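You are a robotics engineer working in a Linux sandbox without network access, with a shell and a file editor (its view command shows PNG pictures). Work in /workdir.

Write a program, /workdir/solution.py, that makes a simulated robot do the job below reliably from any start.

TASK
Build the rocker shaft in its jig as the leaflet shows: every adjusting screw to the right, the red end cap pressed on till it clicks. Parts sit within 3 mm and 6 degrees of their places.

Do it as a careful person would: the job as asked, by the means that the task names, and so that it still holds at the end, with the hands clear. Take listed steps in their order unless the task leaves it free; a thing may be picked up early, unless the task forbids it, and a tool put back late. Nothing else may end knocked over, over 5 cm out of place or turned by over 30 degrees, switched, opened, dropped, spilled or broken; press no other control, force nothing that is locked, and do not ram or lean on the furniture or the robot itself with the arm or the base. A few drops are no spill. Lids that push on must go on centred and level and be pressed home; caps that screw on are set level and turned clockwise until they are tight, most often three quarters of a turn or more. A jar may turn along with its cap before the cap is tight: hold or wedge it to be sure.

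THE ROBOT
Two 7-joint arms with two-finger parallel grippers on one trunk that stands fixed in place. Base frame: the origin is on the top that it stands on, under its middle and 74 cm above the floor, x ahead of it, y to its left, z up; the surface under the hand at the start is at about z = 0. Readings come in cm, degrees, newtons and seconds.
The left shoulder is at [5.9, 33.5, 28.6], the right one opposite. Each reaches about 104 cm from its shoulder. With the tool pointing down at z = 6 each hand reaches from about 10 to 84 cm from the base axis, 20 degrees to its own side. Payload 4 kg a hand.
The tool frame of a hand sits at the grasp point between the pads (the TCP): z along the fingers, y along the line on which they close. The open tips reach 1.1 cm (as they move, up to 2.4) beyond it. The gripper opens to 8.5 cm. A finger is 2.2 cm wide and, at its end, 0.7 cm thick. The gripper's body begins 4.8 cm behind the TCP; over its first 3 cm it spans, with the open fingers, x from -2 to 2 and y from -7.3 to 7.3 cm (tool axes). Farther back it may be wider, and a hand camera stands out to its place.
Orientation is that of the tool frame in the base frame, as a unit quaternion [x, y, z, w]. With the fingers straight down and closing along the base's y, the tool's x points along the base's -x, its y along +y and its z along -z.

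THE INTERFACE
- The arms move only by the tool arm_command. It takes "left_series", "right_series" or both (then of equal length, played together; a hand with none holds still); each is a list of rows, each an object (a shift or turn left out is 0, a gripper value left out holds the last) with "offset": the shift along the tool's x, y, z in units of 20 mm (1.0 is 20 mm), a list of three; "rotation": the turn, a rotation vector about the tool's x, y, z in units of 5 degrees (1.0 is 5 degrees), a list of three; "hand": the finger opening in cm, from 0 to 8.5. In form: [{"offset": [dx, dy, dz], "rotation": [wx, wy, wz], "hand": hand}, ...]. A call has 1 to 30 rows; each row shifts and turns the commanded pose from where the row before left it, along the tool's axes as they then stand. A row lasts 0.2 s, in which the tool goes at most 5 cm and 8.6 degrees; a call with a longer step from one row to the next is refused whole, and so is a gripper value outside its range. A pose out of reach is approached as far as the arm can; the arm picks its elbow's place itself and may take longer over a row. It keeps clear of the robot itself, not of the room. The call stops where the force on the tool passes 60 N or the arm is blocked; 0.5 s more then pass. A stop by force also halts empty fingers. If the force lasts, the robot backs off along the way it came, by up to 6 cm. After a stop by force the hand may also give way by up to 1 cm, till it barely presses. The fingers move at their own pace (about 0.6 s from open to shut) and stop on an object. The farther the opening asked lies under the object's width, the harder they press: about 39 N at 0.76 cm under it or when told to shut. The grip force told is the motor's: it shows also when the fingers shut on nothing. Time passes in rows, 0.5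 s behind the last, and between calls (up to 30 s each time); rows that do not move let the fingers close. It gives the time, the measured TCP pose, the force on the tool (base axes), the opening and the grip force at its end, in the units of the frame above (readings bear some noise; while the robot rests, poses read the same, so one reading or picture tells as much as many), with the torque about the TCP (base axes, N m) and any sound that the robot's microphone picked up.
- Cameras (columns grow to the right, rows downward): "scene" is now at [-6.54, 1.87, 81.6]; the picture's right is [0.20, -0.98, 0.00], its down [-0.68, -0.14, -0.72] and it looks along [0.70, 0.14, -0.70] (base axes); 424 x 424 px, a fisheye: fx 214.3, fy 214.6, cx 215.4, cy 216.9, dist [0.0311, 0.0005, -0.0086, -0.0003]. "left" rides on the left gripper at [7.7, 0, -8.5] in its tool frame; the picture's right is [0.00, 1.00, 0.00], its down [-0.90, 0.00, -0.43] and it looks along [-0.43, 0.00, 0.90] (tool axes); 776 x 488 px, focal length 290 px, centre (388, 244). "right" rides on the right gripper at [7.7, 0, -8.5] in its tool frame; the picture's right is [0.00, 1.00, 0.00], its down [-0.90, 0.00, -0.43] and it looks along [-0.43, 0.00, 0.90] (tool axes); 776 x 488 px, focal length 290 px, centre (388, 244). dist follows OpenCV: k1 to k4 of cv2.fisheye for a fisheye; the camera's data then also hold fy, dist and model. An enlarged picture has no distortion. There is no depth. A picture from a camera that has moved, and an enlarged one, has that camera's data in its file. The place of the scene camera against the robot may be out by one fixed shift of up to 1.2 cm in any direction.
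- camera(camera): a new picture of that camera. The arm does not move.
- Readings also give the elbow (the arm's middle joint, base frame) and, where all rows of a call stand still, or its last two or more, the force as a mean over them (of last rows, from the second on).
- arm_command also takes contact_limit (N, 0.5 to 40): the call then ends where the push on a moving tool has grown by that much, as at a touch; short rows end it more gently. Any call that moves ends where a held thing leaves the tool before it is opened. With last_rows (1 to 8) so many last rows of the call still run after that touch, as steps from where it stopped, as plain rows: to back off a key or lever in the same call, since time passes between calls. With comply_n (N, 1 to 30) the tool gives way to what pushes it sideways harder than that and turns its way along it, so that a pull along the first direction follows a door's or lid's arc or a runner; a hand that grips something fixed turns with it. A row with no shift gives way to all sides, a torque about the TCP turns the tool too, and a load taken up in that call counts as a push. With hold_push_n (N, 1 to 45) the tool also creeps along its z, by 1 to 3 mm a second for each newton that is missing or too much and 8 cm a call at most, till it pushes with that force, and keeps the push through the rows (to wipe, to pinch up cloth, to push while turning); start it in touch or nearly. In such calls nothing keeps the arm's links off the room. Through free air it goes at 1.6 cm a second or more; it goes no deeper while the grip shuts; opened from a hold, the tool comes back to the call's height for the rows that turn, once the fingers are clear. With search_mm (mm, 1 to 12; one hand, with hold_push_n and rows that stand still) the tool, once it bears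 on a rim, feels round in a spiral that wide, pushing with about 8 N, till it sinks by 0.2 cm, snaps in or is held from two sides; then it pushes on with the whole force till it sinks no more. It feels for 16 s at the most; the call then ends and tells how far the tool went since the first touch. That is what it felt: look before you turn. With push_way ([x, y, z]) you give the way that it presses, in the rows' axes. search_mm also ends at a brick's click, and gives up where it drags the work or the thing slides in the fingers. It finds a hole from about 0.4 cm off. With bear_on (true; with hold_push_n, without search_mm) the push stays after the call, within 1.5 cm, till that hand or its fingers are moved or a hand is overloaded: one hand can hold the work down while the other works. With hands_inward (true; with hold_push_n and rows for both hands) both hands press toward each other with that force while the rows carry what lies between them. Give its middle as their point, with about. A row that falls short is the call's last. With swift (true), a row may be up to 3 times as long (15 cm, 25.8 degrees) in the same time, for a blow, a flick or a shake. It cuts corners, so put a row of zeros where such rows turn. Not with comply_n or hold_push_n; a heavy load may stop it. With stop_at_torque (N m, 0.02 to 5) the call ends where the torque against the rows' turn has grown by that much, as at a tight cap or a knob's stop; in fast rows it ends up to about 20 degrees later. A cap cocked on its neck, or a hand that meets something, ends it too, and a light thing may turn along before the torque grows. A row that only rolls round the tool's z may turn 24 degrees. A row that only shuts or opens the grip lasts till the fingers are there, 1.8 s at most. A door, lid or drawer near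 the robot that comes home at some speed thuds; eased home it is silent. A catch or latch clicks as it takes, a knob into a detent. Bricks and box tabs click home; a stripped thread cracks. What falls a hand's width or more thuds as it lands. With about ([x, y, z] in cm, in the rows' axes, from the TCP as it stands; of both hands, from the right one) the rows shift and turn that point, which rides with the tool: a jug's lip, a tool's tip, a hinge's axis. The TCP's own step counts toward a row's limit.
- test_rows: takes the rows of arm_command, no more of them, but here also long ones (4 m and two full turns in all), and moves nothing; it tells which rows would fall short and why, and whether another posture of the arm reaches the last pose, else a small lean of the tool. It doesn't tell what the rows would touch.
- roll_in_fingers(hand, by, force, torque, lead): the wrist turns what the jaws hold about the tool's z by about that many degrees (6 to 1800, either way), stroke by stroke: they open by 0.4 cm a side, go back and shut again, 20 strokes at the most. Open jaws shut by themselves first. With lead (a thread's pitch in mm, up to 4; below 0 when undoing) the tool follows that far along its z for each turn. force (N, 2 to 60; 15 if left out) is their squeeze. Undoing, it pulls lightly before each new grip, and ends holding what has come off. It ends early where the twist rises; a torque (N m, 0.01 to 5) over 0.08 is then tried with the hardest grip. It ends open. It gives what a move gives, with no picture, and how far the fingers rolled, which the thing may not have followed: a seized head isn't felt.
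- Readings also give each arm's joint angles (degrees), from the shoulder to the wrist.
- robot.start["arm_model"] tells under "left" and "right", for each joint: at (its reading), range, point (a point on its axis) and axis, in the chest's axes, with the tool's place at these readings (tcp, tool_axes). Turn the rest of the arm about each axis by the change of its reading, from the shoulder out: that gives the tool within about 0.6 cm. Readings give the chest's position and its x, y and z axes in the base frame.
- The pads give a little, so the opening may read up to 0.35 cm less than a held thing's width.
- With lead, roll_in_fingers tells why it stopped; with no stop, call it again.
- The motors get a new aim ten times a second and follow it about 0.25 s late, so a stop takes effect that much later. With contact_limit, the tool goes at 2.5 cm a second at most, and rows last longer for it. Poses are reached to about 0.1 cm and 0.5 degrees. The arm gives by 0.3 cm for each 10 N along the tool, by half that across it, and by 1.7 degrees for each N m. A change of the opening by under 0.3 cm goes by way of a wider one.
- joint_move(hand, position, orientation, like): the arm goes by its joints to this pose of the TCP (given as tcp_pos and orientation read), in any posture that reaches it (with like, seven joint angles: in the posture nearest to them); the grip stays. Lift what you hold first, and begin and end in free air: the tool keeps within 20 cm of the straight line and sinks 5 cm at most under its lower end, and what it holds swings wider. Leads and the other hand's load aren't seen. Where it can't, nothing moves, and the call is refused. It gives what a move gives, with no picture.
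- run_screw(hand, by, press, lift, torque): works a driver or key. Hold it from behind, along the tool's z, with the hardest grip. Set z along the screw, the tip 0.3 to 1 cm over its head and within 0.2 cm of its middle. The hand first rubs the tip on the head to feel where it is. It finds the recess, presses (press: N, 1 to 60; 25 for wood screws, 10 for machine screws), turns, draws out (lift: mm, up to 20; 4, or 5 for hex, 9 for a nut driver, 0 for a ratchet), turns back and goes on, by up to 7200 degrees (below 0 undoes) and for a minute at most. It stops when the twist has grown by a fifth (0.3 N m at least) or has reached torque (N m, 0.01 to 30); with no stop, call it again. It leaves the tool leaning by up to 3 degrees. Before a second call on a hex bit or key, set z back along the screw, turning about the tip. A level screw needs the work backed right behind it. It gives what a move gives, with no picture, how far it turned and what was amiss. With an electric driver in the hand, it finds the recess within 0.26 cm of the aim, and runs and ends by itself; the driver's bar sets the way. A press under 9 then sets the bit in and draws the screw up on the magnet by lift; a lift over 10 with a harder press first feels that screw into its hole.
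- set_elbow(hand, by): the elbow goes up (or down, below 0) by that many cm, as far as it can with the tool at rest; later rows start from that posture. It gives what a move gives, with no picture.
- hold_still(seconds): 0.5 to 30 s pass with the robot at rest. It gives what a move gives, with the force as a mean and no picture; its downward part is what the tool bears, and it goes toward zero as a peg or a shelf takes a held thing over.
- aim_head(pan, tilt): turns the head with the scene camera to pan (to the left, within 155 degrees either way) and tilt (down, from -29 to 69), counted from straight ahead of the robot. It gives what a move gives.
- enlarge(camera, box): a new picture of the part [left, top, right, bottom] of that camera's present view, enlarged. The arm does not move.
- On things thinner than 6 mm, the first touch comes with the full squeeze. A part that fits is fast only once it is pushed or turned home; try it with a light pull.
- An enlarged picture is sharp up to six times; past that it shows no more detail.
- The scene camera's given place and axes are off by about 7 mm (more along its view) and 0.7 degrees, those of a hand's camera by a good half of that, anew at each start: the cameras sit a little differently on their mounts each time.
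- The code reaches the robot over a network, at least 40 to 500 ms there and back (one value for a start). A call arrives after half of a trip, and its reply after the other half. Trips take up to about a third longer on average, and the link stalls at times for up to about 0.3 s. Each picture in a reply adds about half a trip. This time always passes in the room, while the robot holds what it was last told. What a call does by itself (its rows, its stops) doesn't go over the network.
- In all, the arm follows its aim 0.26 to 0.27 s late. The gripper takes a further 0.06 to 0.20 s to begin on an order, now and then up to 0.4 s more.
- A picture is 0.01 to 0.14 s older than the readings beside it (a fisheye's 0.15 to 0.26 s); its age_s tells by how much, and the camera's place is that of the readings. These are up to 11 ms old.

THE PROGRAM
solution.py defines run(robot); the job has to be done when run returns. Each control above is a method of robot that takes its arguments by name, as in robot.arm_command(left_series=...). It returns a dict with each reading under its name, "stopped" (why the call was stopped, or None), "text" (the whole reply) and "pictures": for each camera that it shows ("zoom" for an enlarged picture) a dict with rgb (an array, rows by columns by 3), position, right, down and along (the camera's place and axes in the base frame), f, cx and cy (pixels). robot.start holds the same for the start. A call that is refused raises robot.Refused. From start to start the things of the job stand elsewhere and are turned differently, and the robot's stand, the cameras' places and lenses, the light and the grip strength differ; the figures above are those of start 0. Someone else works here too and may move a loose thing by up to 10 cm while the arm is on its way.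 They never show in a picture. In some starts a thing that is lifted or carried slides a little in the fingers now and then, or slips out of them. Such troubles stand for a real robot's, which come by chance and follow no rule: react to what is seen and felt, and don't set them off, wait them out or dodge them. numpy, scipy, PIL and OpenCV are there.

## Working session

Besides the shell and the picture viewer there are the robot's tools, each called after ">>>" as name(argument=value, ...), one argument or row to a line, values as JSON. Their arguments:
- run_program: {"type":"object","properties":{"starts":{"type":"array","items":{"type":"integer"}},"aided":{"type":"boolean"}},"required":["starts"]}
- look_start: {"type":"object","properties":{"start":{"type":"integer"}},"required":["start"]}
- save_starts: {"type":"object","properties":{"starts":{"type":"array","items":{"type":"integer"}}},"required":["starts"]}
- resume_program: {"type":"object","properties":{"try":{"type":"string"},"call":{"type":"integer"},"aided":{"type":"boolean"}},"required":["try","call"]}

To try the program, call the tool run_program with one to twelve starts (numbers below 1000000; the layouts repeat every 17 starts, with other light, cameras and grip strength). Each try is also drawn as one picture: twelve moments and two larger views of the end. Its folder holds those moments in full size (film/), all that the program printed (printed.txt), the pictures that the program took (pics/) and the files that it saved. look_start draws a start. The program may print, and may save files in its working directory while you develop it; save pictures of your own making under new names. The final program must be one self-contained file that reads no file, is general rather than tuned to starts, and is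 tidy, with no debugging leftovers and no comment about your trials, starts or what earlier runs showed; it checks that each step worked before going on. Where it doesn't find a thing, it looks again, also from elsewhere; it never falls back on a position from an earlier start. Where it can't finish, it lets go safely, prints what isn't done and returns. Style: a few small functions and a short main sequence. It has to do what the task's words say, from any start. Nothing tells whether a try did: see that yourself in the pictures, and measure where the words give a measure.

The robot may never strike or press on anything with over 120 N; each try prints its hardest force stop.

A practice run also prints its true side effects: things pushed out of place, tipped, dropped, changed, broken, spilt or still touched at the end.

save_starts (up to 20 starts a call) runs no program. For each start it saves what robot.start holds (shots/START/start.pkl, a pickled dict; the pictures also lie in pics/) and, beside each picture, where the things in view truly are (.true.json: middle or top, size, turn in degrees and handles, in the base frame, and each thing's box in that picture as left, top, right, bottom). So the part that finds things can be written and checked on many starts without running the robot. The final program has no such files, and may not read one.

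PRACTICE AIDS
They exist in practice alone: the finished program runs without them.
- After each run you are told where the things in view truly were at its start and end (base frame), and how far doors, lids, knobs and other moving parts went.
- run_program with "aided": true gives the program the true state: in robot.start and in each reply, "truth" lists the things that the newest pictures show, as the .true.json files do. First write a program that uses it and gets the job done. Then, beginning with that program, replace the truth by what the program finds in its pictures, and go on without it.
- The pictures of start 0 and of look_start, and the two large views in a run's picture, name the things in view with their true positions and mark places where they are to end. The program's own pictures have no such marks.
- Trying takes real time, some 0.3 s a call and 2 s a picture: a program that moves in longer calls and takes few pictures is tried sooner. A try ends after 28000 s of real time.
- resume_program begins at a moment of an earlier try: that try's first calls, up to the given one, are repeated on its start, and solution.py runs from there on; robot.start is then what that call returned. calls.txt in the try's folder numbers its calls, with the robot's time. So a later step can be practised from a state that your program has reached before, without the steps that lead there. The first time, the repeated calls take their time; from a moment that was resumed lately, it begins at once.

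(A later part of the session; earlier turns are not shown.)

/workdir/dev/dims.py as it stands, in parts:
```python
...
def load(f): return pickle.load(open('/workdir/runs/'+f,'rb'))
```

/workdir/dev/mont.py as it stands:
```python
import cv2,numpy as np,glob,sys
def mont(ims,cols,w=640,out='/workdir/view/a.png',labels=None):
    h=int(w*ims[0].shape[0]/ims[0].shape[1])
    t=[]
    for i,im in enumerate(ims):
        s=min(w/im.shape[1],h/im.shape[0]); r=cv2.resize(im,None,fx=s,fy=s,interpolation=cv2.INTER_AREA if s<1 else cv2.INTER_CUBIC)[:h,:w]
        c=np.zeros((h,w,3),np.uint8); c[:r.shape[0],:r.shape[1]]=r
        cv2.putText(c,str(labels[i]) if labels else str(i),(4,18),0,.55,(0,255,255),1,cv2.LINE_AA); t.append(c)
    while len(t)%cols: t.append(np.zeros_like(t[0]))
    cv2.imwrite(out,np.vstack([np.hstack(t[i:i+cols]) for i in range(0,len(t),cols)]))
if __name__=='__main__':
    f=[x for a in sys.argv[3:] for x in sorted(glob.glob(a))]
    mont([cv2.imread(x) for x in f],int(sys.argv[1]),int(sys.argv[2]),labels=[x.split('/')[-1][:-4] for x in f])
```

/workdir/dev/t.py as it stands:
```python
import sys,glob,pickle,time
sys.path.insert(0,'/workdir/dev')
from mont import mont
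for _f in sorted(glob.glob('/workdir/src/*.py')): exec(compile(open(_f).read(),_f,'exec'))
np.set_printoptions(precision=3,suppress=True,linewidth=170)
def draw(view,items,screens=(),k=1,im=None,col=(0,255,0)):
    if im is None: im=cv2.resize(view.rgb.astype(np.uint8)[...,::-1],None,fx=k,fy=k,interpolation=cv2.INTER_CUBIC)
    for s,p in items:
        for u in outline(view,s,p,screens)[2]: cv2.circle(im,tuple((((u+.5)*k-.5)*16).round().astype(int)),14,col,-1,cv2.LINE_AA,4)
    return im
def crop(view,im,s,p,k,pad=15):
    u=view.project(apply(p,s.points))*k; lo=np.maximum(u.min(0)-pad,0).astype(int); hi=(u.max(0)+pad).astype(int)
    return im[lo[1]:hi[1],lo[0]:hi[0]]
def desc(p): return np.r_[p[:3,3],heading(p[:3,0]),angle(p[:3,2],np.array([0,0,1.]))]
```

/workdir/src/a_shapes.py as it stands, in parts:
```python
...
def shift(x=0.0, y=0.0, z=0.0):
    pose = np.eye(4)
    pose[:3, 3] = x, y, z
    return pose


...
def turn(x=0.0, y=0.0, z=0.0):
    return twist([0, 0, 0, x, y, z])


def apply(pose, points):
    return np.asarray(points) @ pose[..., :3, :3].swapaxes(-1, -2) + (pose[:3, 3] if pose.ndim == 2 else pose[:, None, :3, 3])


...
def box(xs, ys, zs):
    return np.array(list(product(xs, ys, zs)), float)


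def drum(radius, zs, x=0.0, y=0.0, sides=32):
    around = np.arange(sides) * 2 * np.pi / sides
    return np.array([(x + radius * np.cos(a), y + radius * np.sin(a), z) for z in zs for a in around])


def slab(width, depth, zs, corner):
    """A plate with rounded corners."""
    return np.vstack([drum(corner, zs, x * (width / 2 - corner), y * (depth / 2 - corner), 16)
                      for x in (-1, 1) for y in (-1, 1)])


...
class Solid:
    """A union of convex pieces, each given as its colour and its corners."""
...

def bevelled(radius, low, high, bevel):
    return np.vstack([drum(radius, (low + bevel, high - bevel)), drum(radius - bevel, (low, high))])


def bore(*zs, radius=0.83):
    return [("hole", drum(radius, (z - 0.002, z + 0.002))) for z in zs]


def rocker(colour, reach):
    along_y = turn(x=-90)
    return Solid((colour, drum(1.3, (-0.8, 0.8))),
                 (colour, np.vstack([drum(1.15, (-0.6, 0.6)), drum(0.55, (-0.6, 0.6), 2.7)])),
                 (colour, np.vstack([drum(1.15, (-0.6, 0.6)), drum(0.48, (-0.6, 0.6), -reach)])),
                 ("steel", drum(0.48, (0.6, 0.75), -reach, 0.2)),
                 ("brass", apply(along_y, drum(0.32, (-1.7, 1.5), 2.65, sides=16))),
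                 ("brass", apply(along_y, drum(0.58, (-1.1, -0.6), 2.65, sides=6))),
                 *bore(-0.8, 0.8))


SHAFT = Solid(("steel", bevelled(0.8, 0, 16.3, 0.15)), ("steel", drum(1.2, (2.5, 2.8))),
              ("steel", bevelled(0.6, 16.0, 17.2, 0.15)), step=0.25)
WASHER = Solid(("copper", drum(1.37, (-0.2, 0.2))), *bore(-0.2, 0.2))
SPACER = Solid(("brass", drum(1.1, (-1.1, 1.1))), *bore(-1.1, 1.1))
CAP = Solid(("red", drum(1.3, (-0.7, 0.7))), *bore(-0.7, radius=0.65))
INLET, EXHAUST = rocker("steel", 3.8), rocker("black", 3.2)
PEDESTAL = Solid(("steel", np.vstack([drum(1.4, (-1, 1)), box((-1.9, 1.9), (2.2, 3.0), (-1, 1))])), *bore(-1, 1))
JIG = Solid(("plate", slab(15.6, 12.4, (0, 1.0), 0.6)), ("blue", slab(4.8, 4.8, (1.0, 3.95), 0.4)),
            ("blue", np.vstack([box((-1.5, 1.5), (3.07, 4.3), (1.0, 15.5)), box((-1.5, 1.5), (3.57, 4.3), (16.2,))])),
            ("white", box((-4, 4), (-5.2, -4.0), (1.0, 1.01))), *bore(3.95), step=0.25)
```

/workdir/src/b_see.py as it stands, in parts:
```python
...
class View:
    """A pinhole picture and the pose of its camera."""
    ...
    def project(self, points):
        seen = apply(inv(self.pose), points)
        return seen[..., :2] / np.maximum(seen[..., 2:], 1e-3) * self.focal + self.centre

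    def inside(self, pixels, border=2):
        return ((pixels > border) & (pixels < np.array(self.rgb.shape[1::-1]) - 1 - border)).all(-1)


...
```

View /workdir/view/a.png

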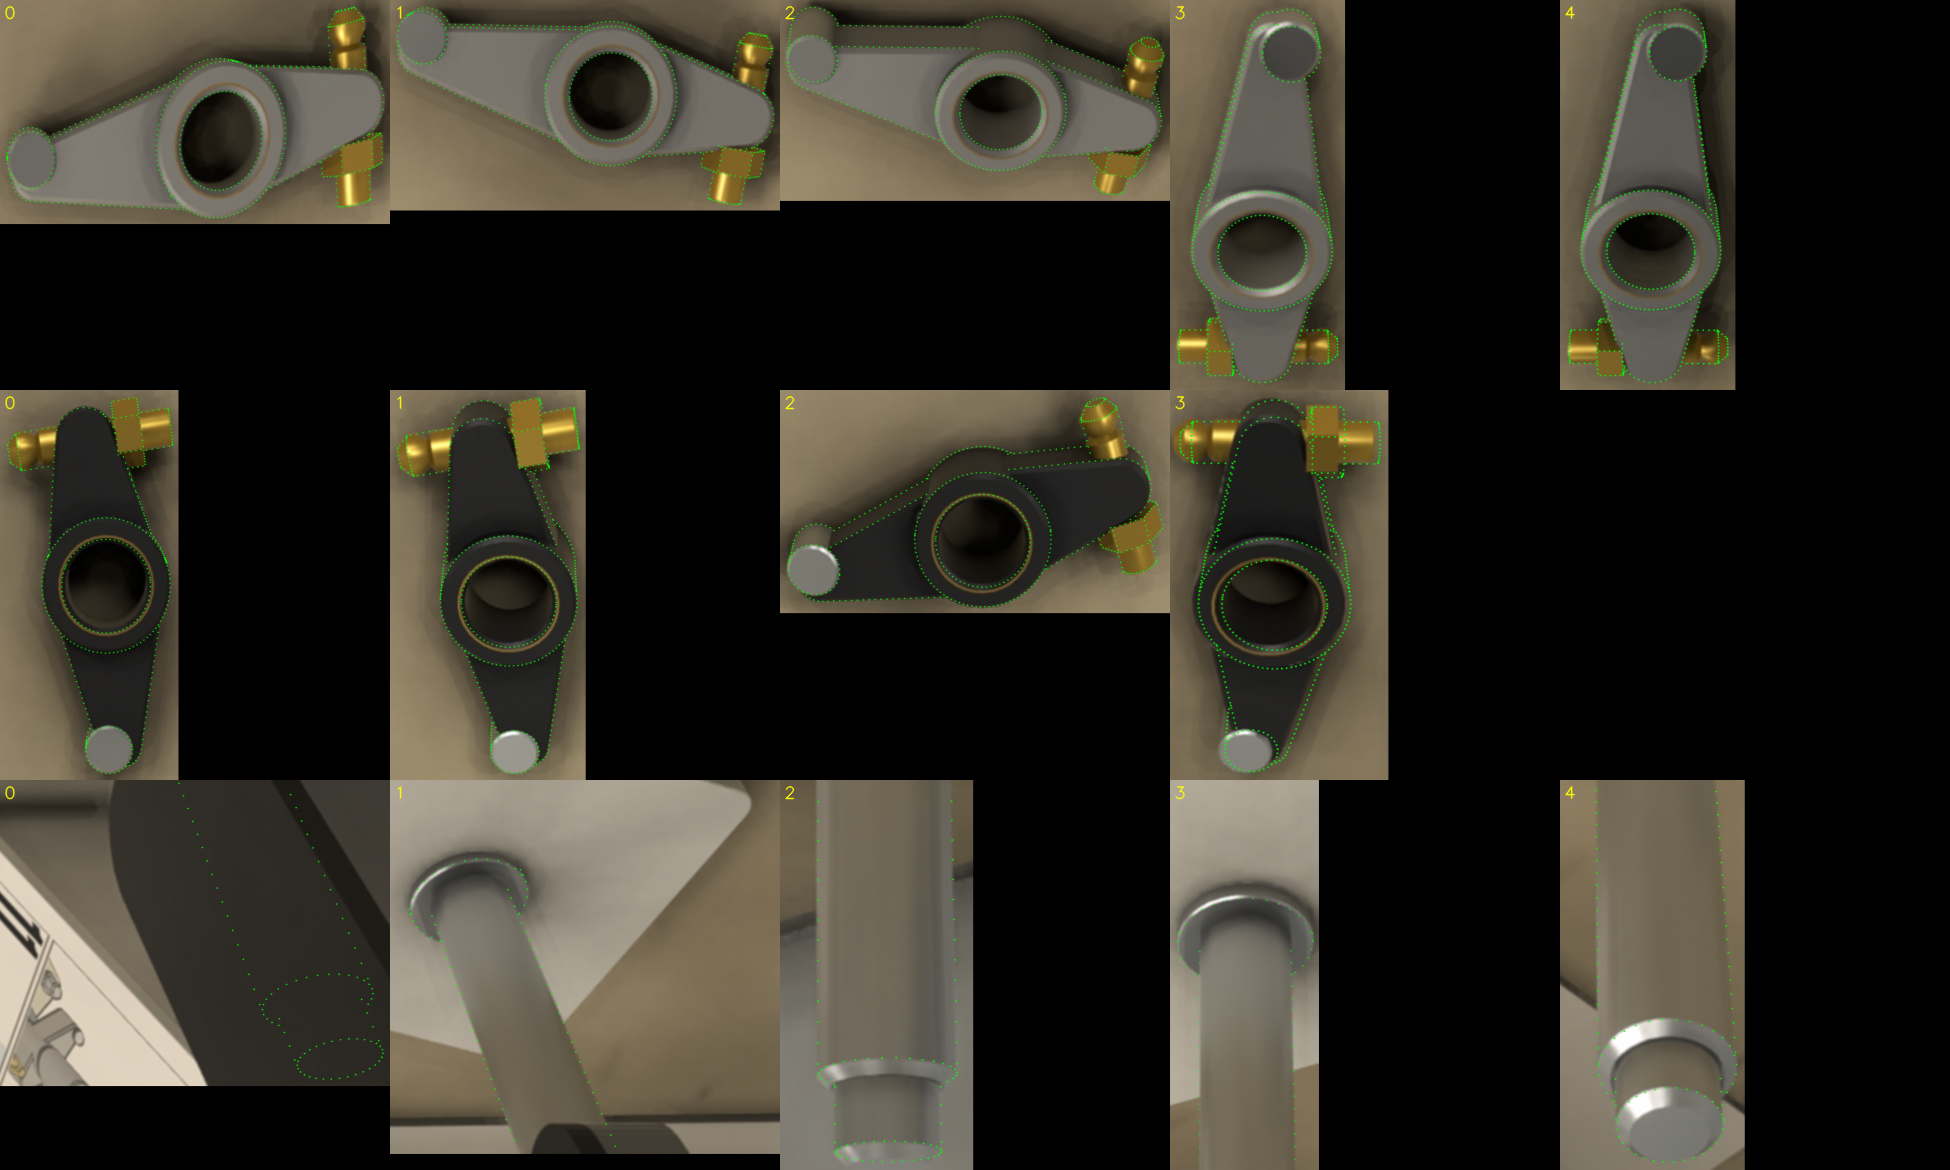

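```bash
cd /workdir; python3 - <<'E'
s=open('/workdir/src/a_shapes.py').read()
a=s.index("def bevelled")
s=s[:a]+'''def bore(*zs, radius=0.83):
    return [("hole", drum(radius, (z - 0.002, z + 0.002))) for z in zs]


def tube(colour, radius, half):
    return Solid((colour, drum(radius, (-half, half))), *bore(-half, half))


def rocker(colour, reach, hole):
    arm, along_y = (-0.42, 0.42), turn(x=-90)
    return Solid((colour, drum(1.3, (-0.7, 0.7))),
                 (colour, np.vstack([drum(1.2, arm), drum(0.6, arm, 2.7)])),
                 (colour, np.vstack([drum(1.2, arm), drum(0.45, arm, -reach, 0.2)])),
                 ("steel", drum(0.49, (-0.53, 0.53), -reach, 0.46)),
                 ("brass", apply(along_y, np.vstack([drum(0.34, (-1.7, 1.35), 2.7, sides=16), drum(0.18, (1.55,), 2.7, sides=16)]))),
                 ("brass", apply(along_y, drum(0.62, (-1.1, -0.6), 2.7, sides=6))),
                 *bore(-0.7, 0.7, radius=hole))


@dataclass(eq=False)
class Kind:
    name: str
    solid: Solid
    rests: list  # the poses in which it can lie, the upright one first
    height: float = 0.0
    grips: tuple = ()  # each is a point, the direction in which the fingers close and the width there
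    round: bool = False
    reversible: bool = False


def radial(width, *zs):
    return [((0, 0, z), turn(z=yaw)[:3, 0], width) for z in zs for yaw in range(0, 180, 15)]


def rocker_kind(name, *shape):
    rests = [shift(z=0.8), shift(z=0.8) @ turn(x=180), shift(z=1.3) @ turn(x=90), shift(z=1.3) @ turn(x=-90)]
    return Kind(name, rocker(*shape), rests, 1.6, [((0, 0, 0), (0, 1, 0), 2.55), ((0, 0, 0), (0, 0, 1), 1.6)])


SHAFT = Kind("shaft", Solid(("steel", drum(0.8, (-8.5, 7.58))), ("steel", drum(1.19, (-6.1, -5.78))),
                            ("steel", drum(0.6, (7.4, 8.47))), step=0.25),
             [shift(z=9.1), shift(z=1.1) @ turn(x=-91.7)], 17.2, radial(1.6, 4.6, 2.0), round=True)
WASHER = Kind("washer", tube("copper", 1.39, 0.16), [shift(z=0.2)], 0.4, radial(2.78, 0), round=True, reversible=True)
SPACER = Kind("spacer", tube("brass", 1.15, 1.04), [shift(z=1.1), shift(z=1.15) @ turn(x=90)], 2.2, radial(2.28, 0),
              round=True, reversible=True)
CAP = Kind("end cap", Solid(("red", drum(1.3, (-0.6, 0.6))), *bore(-0.6, radius=0.68)),
           [shift(z=0.7), shift(z=0.7) @ turn(x=180), shift(z=1.3) @ turn(x=90)], 1.4, radial(2.56, 0), round=True)
INLET = rocker_kind("inlet rocker", "steel", 3.8, 0.83)
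EXHAUST = rocker_kind("exhaust rocker", "black", 3.3, 0.9)
PEDESTAL = Kind("pedestal", Solid(("steel", np.vstack([drum(1.38, (-0.88, 0.88)), box((-1.9, 1.9), (2.2, 3.0), (-0.88, 0.88))])),
                                  *bore(-0.88, 0.88)),
                [shift(z=1.0), shift(z=3.0) @ turn(x=-90), shift(z=1.4) @ turn(y=90) @ turn(z=12.5)], 2.0,
                [((0, 2.3, 0), (1, 0, 0), 3.8), ((0, 0.8, 0), (0, 1, 0), 4.4), ((0, 1.2, 0), (0, 0, 1), 2.0)], reversible=True)
ORDER = [SHAFT, WASHER, INLET, PEDESTAL, EXHAUST, SPACER, INLET, PEDESTAL, EXHAUST, WASHER, CAP]

JIG = Kind("jig", Solid(("plate", slab(15.6, 12.4, (0, 0.98), 0.6)), ("blue", slab(4.8, 4.8, (0.98, 3.94), 0.4)),
                        ("blue", np.vstack([box((-1.48, 1.48), (3.07, 4.3), (0.98, 15.5)), box((-1.48, 1.48), (3.57, 4.3), (16.2,))])),
                        ("white", box((-4, 4), (-5.2, -4.0), (0.98, 0.99))), *bore(3.94), step=0.25), [np.eye(4)])
SHAFT_HOLDER = Kind("shaft holder", Solid(("white", slab(8.4, 8.4, (0, 3.0), 0.5)), step=0.3), [np.eye(4)])
WASHER_HOLDER = Kind("washer holder", Solid(("white", slab(9.2, 4.8, (0, 0.8), 0.4)), ("white", drum(0.75, (0.8, 2.1), 2.8)),
                                            ("white", drum(0.75, (0.8, 2.1), -2.8)), step=0.3), [np.eye(4)])
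LEAFLET = Kind("leaflet", Solid(("white", np.vstack([box((-21, 21), (0, 19.3), (0,)), box((-21, 21), (9.6,), (26.5,))])), step=0.6),
               [np.eye(4)])
LEAFLET_FOOT = Kind("leaflet", Solid(("white", np.vstack([box((-21, 21), (0,), (0,)), box((-21, 21), (2.2, 2.4), (6,))])), step=0.6),
                    [np.eye(4)])
'''
open('/workdir/src/a_shapes.py','w').write(s)
E
cat > src/c_find.py <<'E'


# ---------------------------------------------------------------- finding things on the bench

PIXELS_PER_CM = 5
COLOURS = {"steel": (-0.3, 0.55, 0), "white": (-0.3, 0.55, 0.45), "black": (-0.1, 0.45, -0.85), "hole": (0, 0, -0.6),
           "brass": (0.25, -0.8, -0.1), "copper": (0.8, -0.1, 0), "red": (0.9, 0, -0.8), "plate": (-0.42, 0.22, 0.2),
           "blue": (-0.42, 0.68, -0.05), "navy": (-0.55, 0.65, -0.9)}


@dataclass(eq=False)
class Thing:
    kind: Kind
    pose: np.ndarray
    score: float = 1.0

    @property
    def place(self):
        return self.pose[:3, 3]

    @property
    def upright(self):
        return self.pose[2, 2] > 0.97


class Plan:
    """Views taken from one spot, redrawn as seen straight down, with each colour measured against the bench's."""

    def __init__(self, views, low, high):
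        eye = views[0].pose[:3, 3]
        camera = shift(*eye) @ turn(x=180)
        scale = 2 * PIXELS_PER_CM
        self.low, self.high = np.array(low, float), np.array(high, float)
        ys, xs = np.mgrid[high[1]:low[1]:-1 / scale, low[0]:high[0]:1 / scale]
        rgb = np.zeros((*xs.shape, 3), np.float32)
        for view in views:
            pixels = view.project(np.dstack([xs, ys, 0 * xs])).astype(np.float32)
            seen = view.inside(pixels)
            rgb[seen] = cv2.remap(view.rgb, pixels, None, cv2.INTER_LINEAR)[seen]
        self.view = View(rgb, camera, scale * eye[2], ((eye[0] - low[0]) * scale, (high[1] - eye[1]) * scale))
        self.features = self.colour_features(cv2.pyrDown(rgb))

    @staticmethod
    def colour_features(rgb):
        """Per pixel: redness, blueness, lightness and their energy, all zero on the bench and in its shadows."""
        logs = np.log(rgb + 6)
        tint = np.dstack([logs[..., 0] - logs[..., 1], logs[..., 2] - logs[..., 1]])
        seen = rgb.sum(-1) > 0
        warmth = tint[..., 0] - tint[..., 1]
        bench = seen & (warmth > np.percentile(warmth[seen], 50))
        for _ in range(4):
            bench = seen & (norm(tint - np.median(tint[bench], 0), axis=-1) < 0.05)
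        tint -= np.median(tint[bench], 0)
        light = logs[..., 1] - np.median(logs[..., 1][bench])
        tint /= norm(tint, axis=-1, keepdims=True) + 0.11
        light = np.interp(light, (-1.2, -0.6, 0.05, 0.3), (-1, 0, 0, 0.6)) * (norm(tint, axis=-1) > 0.3)
        features = np.dstack([tint, light]) * seen[..., None]
        return np.dstack([features, (features ** 2).sum(-1)]).astype(np.float32)

    def pixel(self, points):
        return self.view.project(points) / 2

    def point(self, pixels, z=0.0):
        rays = np.append((2 * np.asarray(pixels) - self.view.centre) / self.view.focal, np.ones((len(pixels), 1)), axis=1)
        return apply(self.view.pose, rays * (self.view.pose[2, 3] - z))

    def likeness(self, colour):
        return np.exp(-((self.features[..., :3] - COLOURS[colour]) ** 2).sum(-1) / 0.2).astype(np.float32)

    def spots(self, colour, size, most):
        """The pixels at which a patch of this colour and about this size stands out."""
        like = self.likeness(colour)
        peak = cv2.GaussianBlur(like, (0, 0), size) - 0.8 * cv2.GaussianBlur(like, (0, 0), 3 * size)
        rows, columns = np.nonzero((peak == cv2.dilate(peak, np.ones((15, 15)))) & (peak > 0.08))
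        return np.c_[columns, rows][np.argsort(-peak[rows, columns])[:most]]

    def match(self, solid, pose, reach):
        """Slides a drawing of the solid by up to reach: how well it matches at best, and its pose there."""
        origin = np.floor(self.pixel(apply(pose, solid.points)).min(0)).astype(int) - 4
        outlines = [self.pixel(apply(pose, corners)) - origin for corners in solid.corners]
        drawing = np.zeros((*(np.vstack(outlines).max(0).astype(int)[::-1] + 5), 4), np.float32)
        eye = apply(inv(pose), self.view.pose[:3, 3])
        for colour, corners, pixels in zip(solid.colours, solid.corners, outlines):
            if colour != "hole" or corners[0, 2] * (eye[2] - corners[0, 2]) > 0:
                cv2.fillConvexPoly(drawing, cv2.convexHull((pixels * 16).astype(np.int32)), (*COLOURS[colour], 1), shift=4)
        energy = (drawing[..., :3] ** 2).sum()
        drawing[..., 3] = -(drawing[..., 3] + cv2.dilate(drawing[..., 3], np.ones((7, 7)))) / 2
        drawing[..., :3] *= 2
        margin = int(reach * PIXELS_PER_CM)
        window = cv2.warpAffine(self.features, np.float32([[1, 0, margin - origin[0]], [0, 1, margin - origin[1]]]),
                                tuple(np.array(drawing.shape[1::-1]) + 2 * margin), flags=cv2.INTER_NEAREST)
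        _, best, _, at = cv2.minMaxLoc(cv2.matchTemplate(window, drawing, cv2.TM_CCORR))
        here, there = self.point([origin, origin + at - margin], pose[2, 3])
        return best / energy, shift(*(there - here)) @ pose

    def candidates(self, kind, spot, rests, reach=2.5, yaws=range(0, 360, 15)):
        """The best match of the kind near a spot, for each way in which it can lie."""
        found = []
        for rest in rests:
            middle = apply(rest, kind.solid.points.mean(0))
            x, y, _ = self.point([spot], middle[2])[0]
            poses = [shift(x, y) @ turn(z=yaw) @ shift(*-middle[:2]) @ rest
                     for yaw in ([0] if kind.round and abs(rest[2, 2]) > 0.9 else yaws)]
            score, pose = max((self.match(kind.solid, pose, reach) for pose in poses), key=lambda found: found[0])
            found.append(Thing(kind, pose, score))
        return found


def settled(thing, views, screens=()):
    """The thing with its edges fitted to the views. Only what lies askew may lean or rise in the fit."""
    level = abs(thing.pose[2, 2]) > 0.999
    freedom = (0.5, 0.5, 0, 0, 0, 0 if thing.kind.round else 8) if level else (0.3, 0.3, 0.3, 6, 6, 6)
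    pose, _, score = fit(views, thing.kind.solid, thing.pose, freedom, screens)
    return Thing(thing.kind, pose, score)
E
cat > dev/t6.py <<'E'
from t import *
NAMES={'rocker shaft':SHAFT,'thrust washer':WASHER,'inlet rocker':INLET,'exhaust rocker':EXHAUST,'rocker pedestal':PEDESTAL,'spacer tube':SPACER,'end cap':CAP,'shaft holder':SHAFT_HOLDER,'washer holder':WASHER_HOLDER,'leaflet':LEAFLET}
def survey_of(s):
    D=pickle.load(open(glob.glob(f'/workdir/runs/*_start{s}/x5.pkl')[0],'rb'))
    return Plan([View.of(p) for p in D[1:7]],(-20,-70),(90,65)),D[-1]
if __name__=='__main__':
  ims=[]
  for s in sys.argv[1:]:
    t=time.time(); P,T=survey_of(s); print(s,time.time()-t)
    im=P.view.rgb[...,::-1].astype(np.uint8).copy()
    for kind,col,size,n,rests,reach in [(JIG,'blue',8,3,None,8),(SHAFT_HOLDER,'white',14,6,None,4),(WASHER_HOLDER,'copper',4,6,None,4),(WASHER,'copper',4,6,[shift(z=1.8)],2),(SPACER,'brass',4,6,None,2),(CAP,'red',4,6,None,2),(EXHAUST,'black',4,8,None,2.5),(INLET,'steel',4,14,None,2.5),(PEDESTAL,'steel',4,14,None,2.5)]:
        t=time.time(); F=[]
        for sp in P.spots(col,size,n):
            c=P.candidates(kind,sp,rests or kind.rests,reach); b=max(c,key=lambda x:x.score); F.append((b,[round(x.score,2) for x in c]))
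        F.sort(key=lambda x:-x[0].score); print(kind.name,round(time.time()-t,1),'s',[(x['centre'],x['yaw']) for x in T if NAMES[x['name']]==kind])
        for b,c in F[:4]:
            e=settled(b,[P.view]); print('    ',desc(e.pose).round(1),c,round(e.score,2))
            if b.score>.3: draw(P.view,[(kind.solid,e.pose)],im=im)
    ims.append(np.rot90(im).copy()); ims.append(np.rot90(cv2.resize(np.clip(128+P.features[...,:3]*127,0,255).astype(np.uint8),im.shape[1::-1])).copy())
  mont(ims,2,980)
E
python3 dev/t6.py 21 26
```

```text
21 0.9555456638336182
jig 0.4 s []
     [ 26.6 -18.7   0.  -44.2   0. ] [np.float32(0.76)] 0.6
     [ 27.5 -19.6   0.  -44.4   0. ] [np.float32(0.6)] 0.33
     [66.7 18.1  0.  -0.   0. ] [np.float32(0.51)] 0.1
shaft holder 0.5 s [([35.9, -0.8, 1.5], -54.0)]
     [12.6 47.8  0.   2.7  0. ] [np.float32(0.86)] 0.06
     [ 12.7 -55.7   0.   -4.6   0. ] [np.float32(0.85)] 0.19
     [36.1 -1.7  0.  37.1  0. ] [np.float32(0.81)] 0.59
     [ 8.1 37.1  0.  -1.   0. ] [np.float32(0.78)] 0.13
washer holder 0.3 s [([40.5, -17.3, 1.1], -44.0)]
     [ 55.  -12.9   0.   89.1   0. ] [np.float32(0.73)] 0.21
     [ 58.7 -13.7   0.   -0.1   0. ] [np.float32(0.71)] 0.22
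     [ 34.7 -19.9   0.   27.3   0. ] [np.float32(0.47)] 0.19
     [ 38.6 -19.3   0.    1.1   0. ] [np.float32(0.31)] 0.23
washer 0.0 s [([38.4, -15.4, 1.8], -44.0), ([42.5, -19.2, 1.8], -44.0)]
     [ 44.4 -31.3   1.8   0.    0. ] [np.float32(0.1)] 0.07
     [ 44.2 -21.8   1.8   0.    0. ] [np.float32(0.08)] 0.17
     [ 38.8 -16.3   1.8   0.    0. ] [np.float32(-0.11)] 0.55
     [ 49.1 -14.3   1.8   0.    0. ] [np.float32(-1.51)] 0.44
spacer 0.2 s [([9.6, -15.0, 1.1], -173.0)]
     [ 10.1 -15.9   1.  166.1  79.7] [np.float32(0.3), np.float32(0.54)] 0.5
     [ 7.3 11.3  1.2 18.6 89.7] [np.float32(0.15), np.float32(0.19)] 0.19
     [  4.9 -22.6   1.1   0.    0. ] [np.float32(0.14), np.float32(0.14)] 0.21
     [ 19.8 -33.3   1.1   0.    0. ] [np.float32(0.03), np.float32(0.02)] 0.13
end cap 0.1 s [([44.6, -27.5, 0.7], 171.0)]
     [  44.7  -28.2    1.3 -124.7   81.6] [np.float32(0.87), np.float32(0.68), np.float32(0.87)] 0.58
     [ 78.8 -28.7   1.4 -15.7  88.1] [np.float32(-0.05), np.float32(-0.07), np.float32(0.12)] 0.45
     [ 58.9 -17.    1.2 -11.9  86.6] [np.float32(-0.71), np.float32(-0.94), np.float32(-0.32)] 0.39
     [ 65.6 -16.9   1.4 -92.4  84.9] [np.float32(-0.51), np.float32(-0.62), np.float32(-0.5)] 0.41
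exhaust rocker 1.4 s [([17.5, -28.0, 0.8], -47.0), ([32.0, -49.6, 0.8], 1.0)]
     [ 18.3 -29.4   0.8 -45.8   0. ] [np.float32(0.49), np.float32(0.4), np.float32(0.28), np.float32(0.3)] 0.57
     [ 18.3 -29.4   0.8 -45.8   0. ] [np.float32(0.49), np.float32(0.39), np.float32(0.29), np.float32(0.31)] 0.57
     [ 33.1 -49.9   1.4  13.9  87.4] [np.float32(0.35), np.float32(0.34), np.float32(0.35), np.float32(0.3)] 0.38
     [-2.1  1.2  1.3 92.8 87.2] [np.float32(0.07), np.float32(0.09), np.float32(0.18), np.float32(0.17)] 0.2
inlet rocker 2.5 s [([3.3, 12.4, 0.8], 28.0), ([1.0, -19.2, 0.8], -5.0)]
     [ 3.7 11.5  0.8 27.9  0. ] [np.float32(0.52), np.float32(0.4), np.float32(0.47), np.float32(0.5)] 0.6
     [-19.2  28.5   1.3 -89.5  88.3] [np.float32(0.29), np.float32(0.29), np.float32(0.46), np.float32(0.44)] 0.11
     [52.3  2.2  1.3 90.2 91.4] [np.float32(0.36), np.float32(0.35), np.float32(0.39), np.float32(0.4)] 0.1
     [  1.8 -20.5   0.8  -4.4   0. ] [np.float32(0.4), np.float32(0.35), np.float32(0.35), np.float32(0.39)] 0.53
pedestal 1.4 s [([-6.4, -11.6, 1.0], -177.0), ([32.5, -34.3, 1.0], -61.0)]
     [  -6.2  -12.2    1.  -175.4    0. ] [np.float32(0.69), np.float32(0.63), np.float32(0.6)] 0.63
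     [ 32.5 -35.9   1.  -60.5   0. ] [np.float32(0.68), np.float32(0.58), np.float32(0.66)] 0.55
     [-18.5  29.4   1.4 109.1  94. ] [np.float32(0.55), np.float32(0.65), np.float32(0.67)] 0.12
     [ 54.4   1.2   1.6 124.5  84.6] [np.float32(0.61), np.float32(0.62), np.float32(0.64)] 0.17
26 0.9092075824737549
jig 0.6 s []
     [ 32.    3.1   0.  -90.6   0. ] [np.float32(0.85)] 0.58
     [34.8  3.1  0.  90.1  0. ] [np.float32(0.61)] 0.25
     [ 92.9  59.1   0.  -87.8   0. ] [np.float32(0.01)] 0.23
shaft holder 0.6 s [([42.9, 23.1, 1.5], -79.0)]
     [44.1 22.   0.  10.7  0. ] [np.float32(0.87)] 0.53
     [13.8 52.9  0.   0.1  0. ] [np.float32(0.84)] 0.12
     [ 7.3 33.8  0.  -3.4  0. ] [np.float32(0.84)] 0.19
     [ 13.5 -53.    0.   31.5   0. ] [np.float32(0.83)] 0.17
washer holder 0.4 s [([44.2, -7.9, 1.1], -62.0)]
     [ 61.  -20.7   0.    4.2   0. ] [np.float32(0.77)] 0.21
     [60.6 -5.4  0.   2.2  0. ] [np.float32(0.76)] 0.34
     [ 33.5  -3.1   0.  164.9   0. ] [np.float32(0.49)] 0.17
     [ 43.7  -6.5   0.  118.3   0. ] [np.float32(0.32)] 0.25
washer 0.0 s [([42.9, -5.4, 1.8], -62.0), ([45.5, -10.3, 1.8], -62.0)]
     [ 47.5 -13.1   1.8   0.    0. ] [np.float32(0.09)] 0.19
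     [32.8 -8.8  1.8  0.   0. ] [np.float32(-0.02)] 0.06
     [43.7 -6.3  1.8  0.   0. ] [np.float32(-0.2)] 0.51
     [ 61.4 -16.7   1.8   0.    0. ] [np.float32(-1.16)] 0.36
spacer 0.3 s [([20.0, 4.2, 1.1], 27.0)]
     [21.1  3.6  1.2 14.4 87.7] [np.float32(0.33), np.float32(0.61)] 0.43
     [20.6 30.   1.1 36.5 93.7] [np.float32(0.08), np.float32(0.23)] 0.27
     [19.2 18.9  1.1 75.3 92.9] [np.float32(-0.01), np.float32(0.15)] 0.19
     [ 21.9 -14.2   1.2  -3.   84. ] [np.float32(0.0), np.float32(0.13)] 0.23
end cap 0.1 s [([29.5, -5.8, 0.7], -117.0)]
     [30.4 -6.6  0.7  0.   0. ] [np.float32(0.87), np.float32(0.65), np.float32(0.86)] 0.73
     [ 61.2 -39.    1.1 -38.2  98.1] [np.float32(0.03), np.float32(-0.01), np.float32(0.1)] 0.38
     [  61.7  -16.6    1.2 -169.9   79.3] [np.float32(-0.25), np.float32(-0.51), np.float32(0.0)] 0.42
     [  67.4  -20.5    1.3 -177.9   92.4] [np.float32(-0.58), np.float32(-0.69), np.float32(-0.34)] 0.42
exhaust rocker 1.7 s [([22.0, -17.1, 0.8], 132.0), ([23.0, -35.8, 0.8], 54.0)]
     [ 22.7 -17.6   0.8 132.    0. ] [np.float32(0.5), np.float32(0.43), np.float32(0.45), np.float32(0.43)] 0.59
     [ 23.8 -36.1   0.8  53.    0. ] [np.float32(0.5), np.float32(0.48), np.float32(0.44), np.float32(0.46)] 0.56
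     [ 23.8 -36.1   0.8  53.    0. ] [np.float32(0.49), np.float32(0.49), np.float32(0.44), np.float32(0.48)] 0.56
     [ 22.7 -17.6   0.8 132.    0. ] [np.float32(0.49), np.float32(0.43), np.float32(0.46), np.float32(0.39)] 0.59
inlet rocker 2.9 s [([23.5, 32.0, 0.8], -145.0), ([21.4, 22.8, 0.8], -118.0)]
     [  22.5   21.4    0.8 -119.3    0. ] [np.float32(0.55), np.float32(0.49), np.float32(0.48), np.float32(0.4)] 0.55
     [  24.5   30.7    0.8 -145.     0. ] [np.float32(0.52), np.float32(0.47), np.float32(0.47), np.float32(0.39)] 0.53
     [ 47.   11.3   0.8  74.8 180. ] [np.float32(0.42), np.float32(0.43), np.float32(0.36), np.float32(0.37)] 0.25
     [ 39.7 -20.1   1.4  71.   91.2] [np.float32(0.38), np.float32(0.38), np.float32(0.41), np.float32(0.42)] 0.24
pedestal 1.8 s [([45.0, 11.7, 1.0], 137.0), ([38.4, -19.7, 1.0], -152.0)]
     [ 46.6  11.2   1.  135.7   0. ] [np.float32(0.73), np.float32(0.64), np.float32(0.63)] 0.63
     [  38.8  -19.8    1.  -152.8    0. ] [np.float32(0.7), np.float32(0.66), np.float32(0.69)] 0.65
     [  26.8   31.7    1.5 -173.    86.8] [np.float32(0.47), np.float32(0.55), np.float32(0.6)] 0.42
     [  23.8   23.8    1.3 -117.3   90.3] [np.float32(0.47), np.float32(0.53), np.float32(0.57)] 0.35
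```

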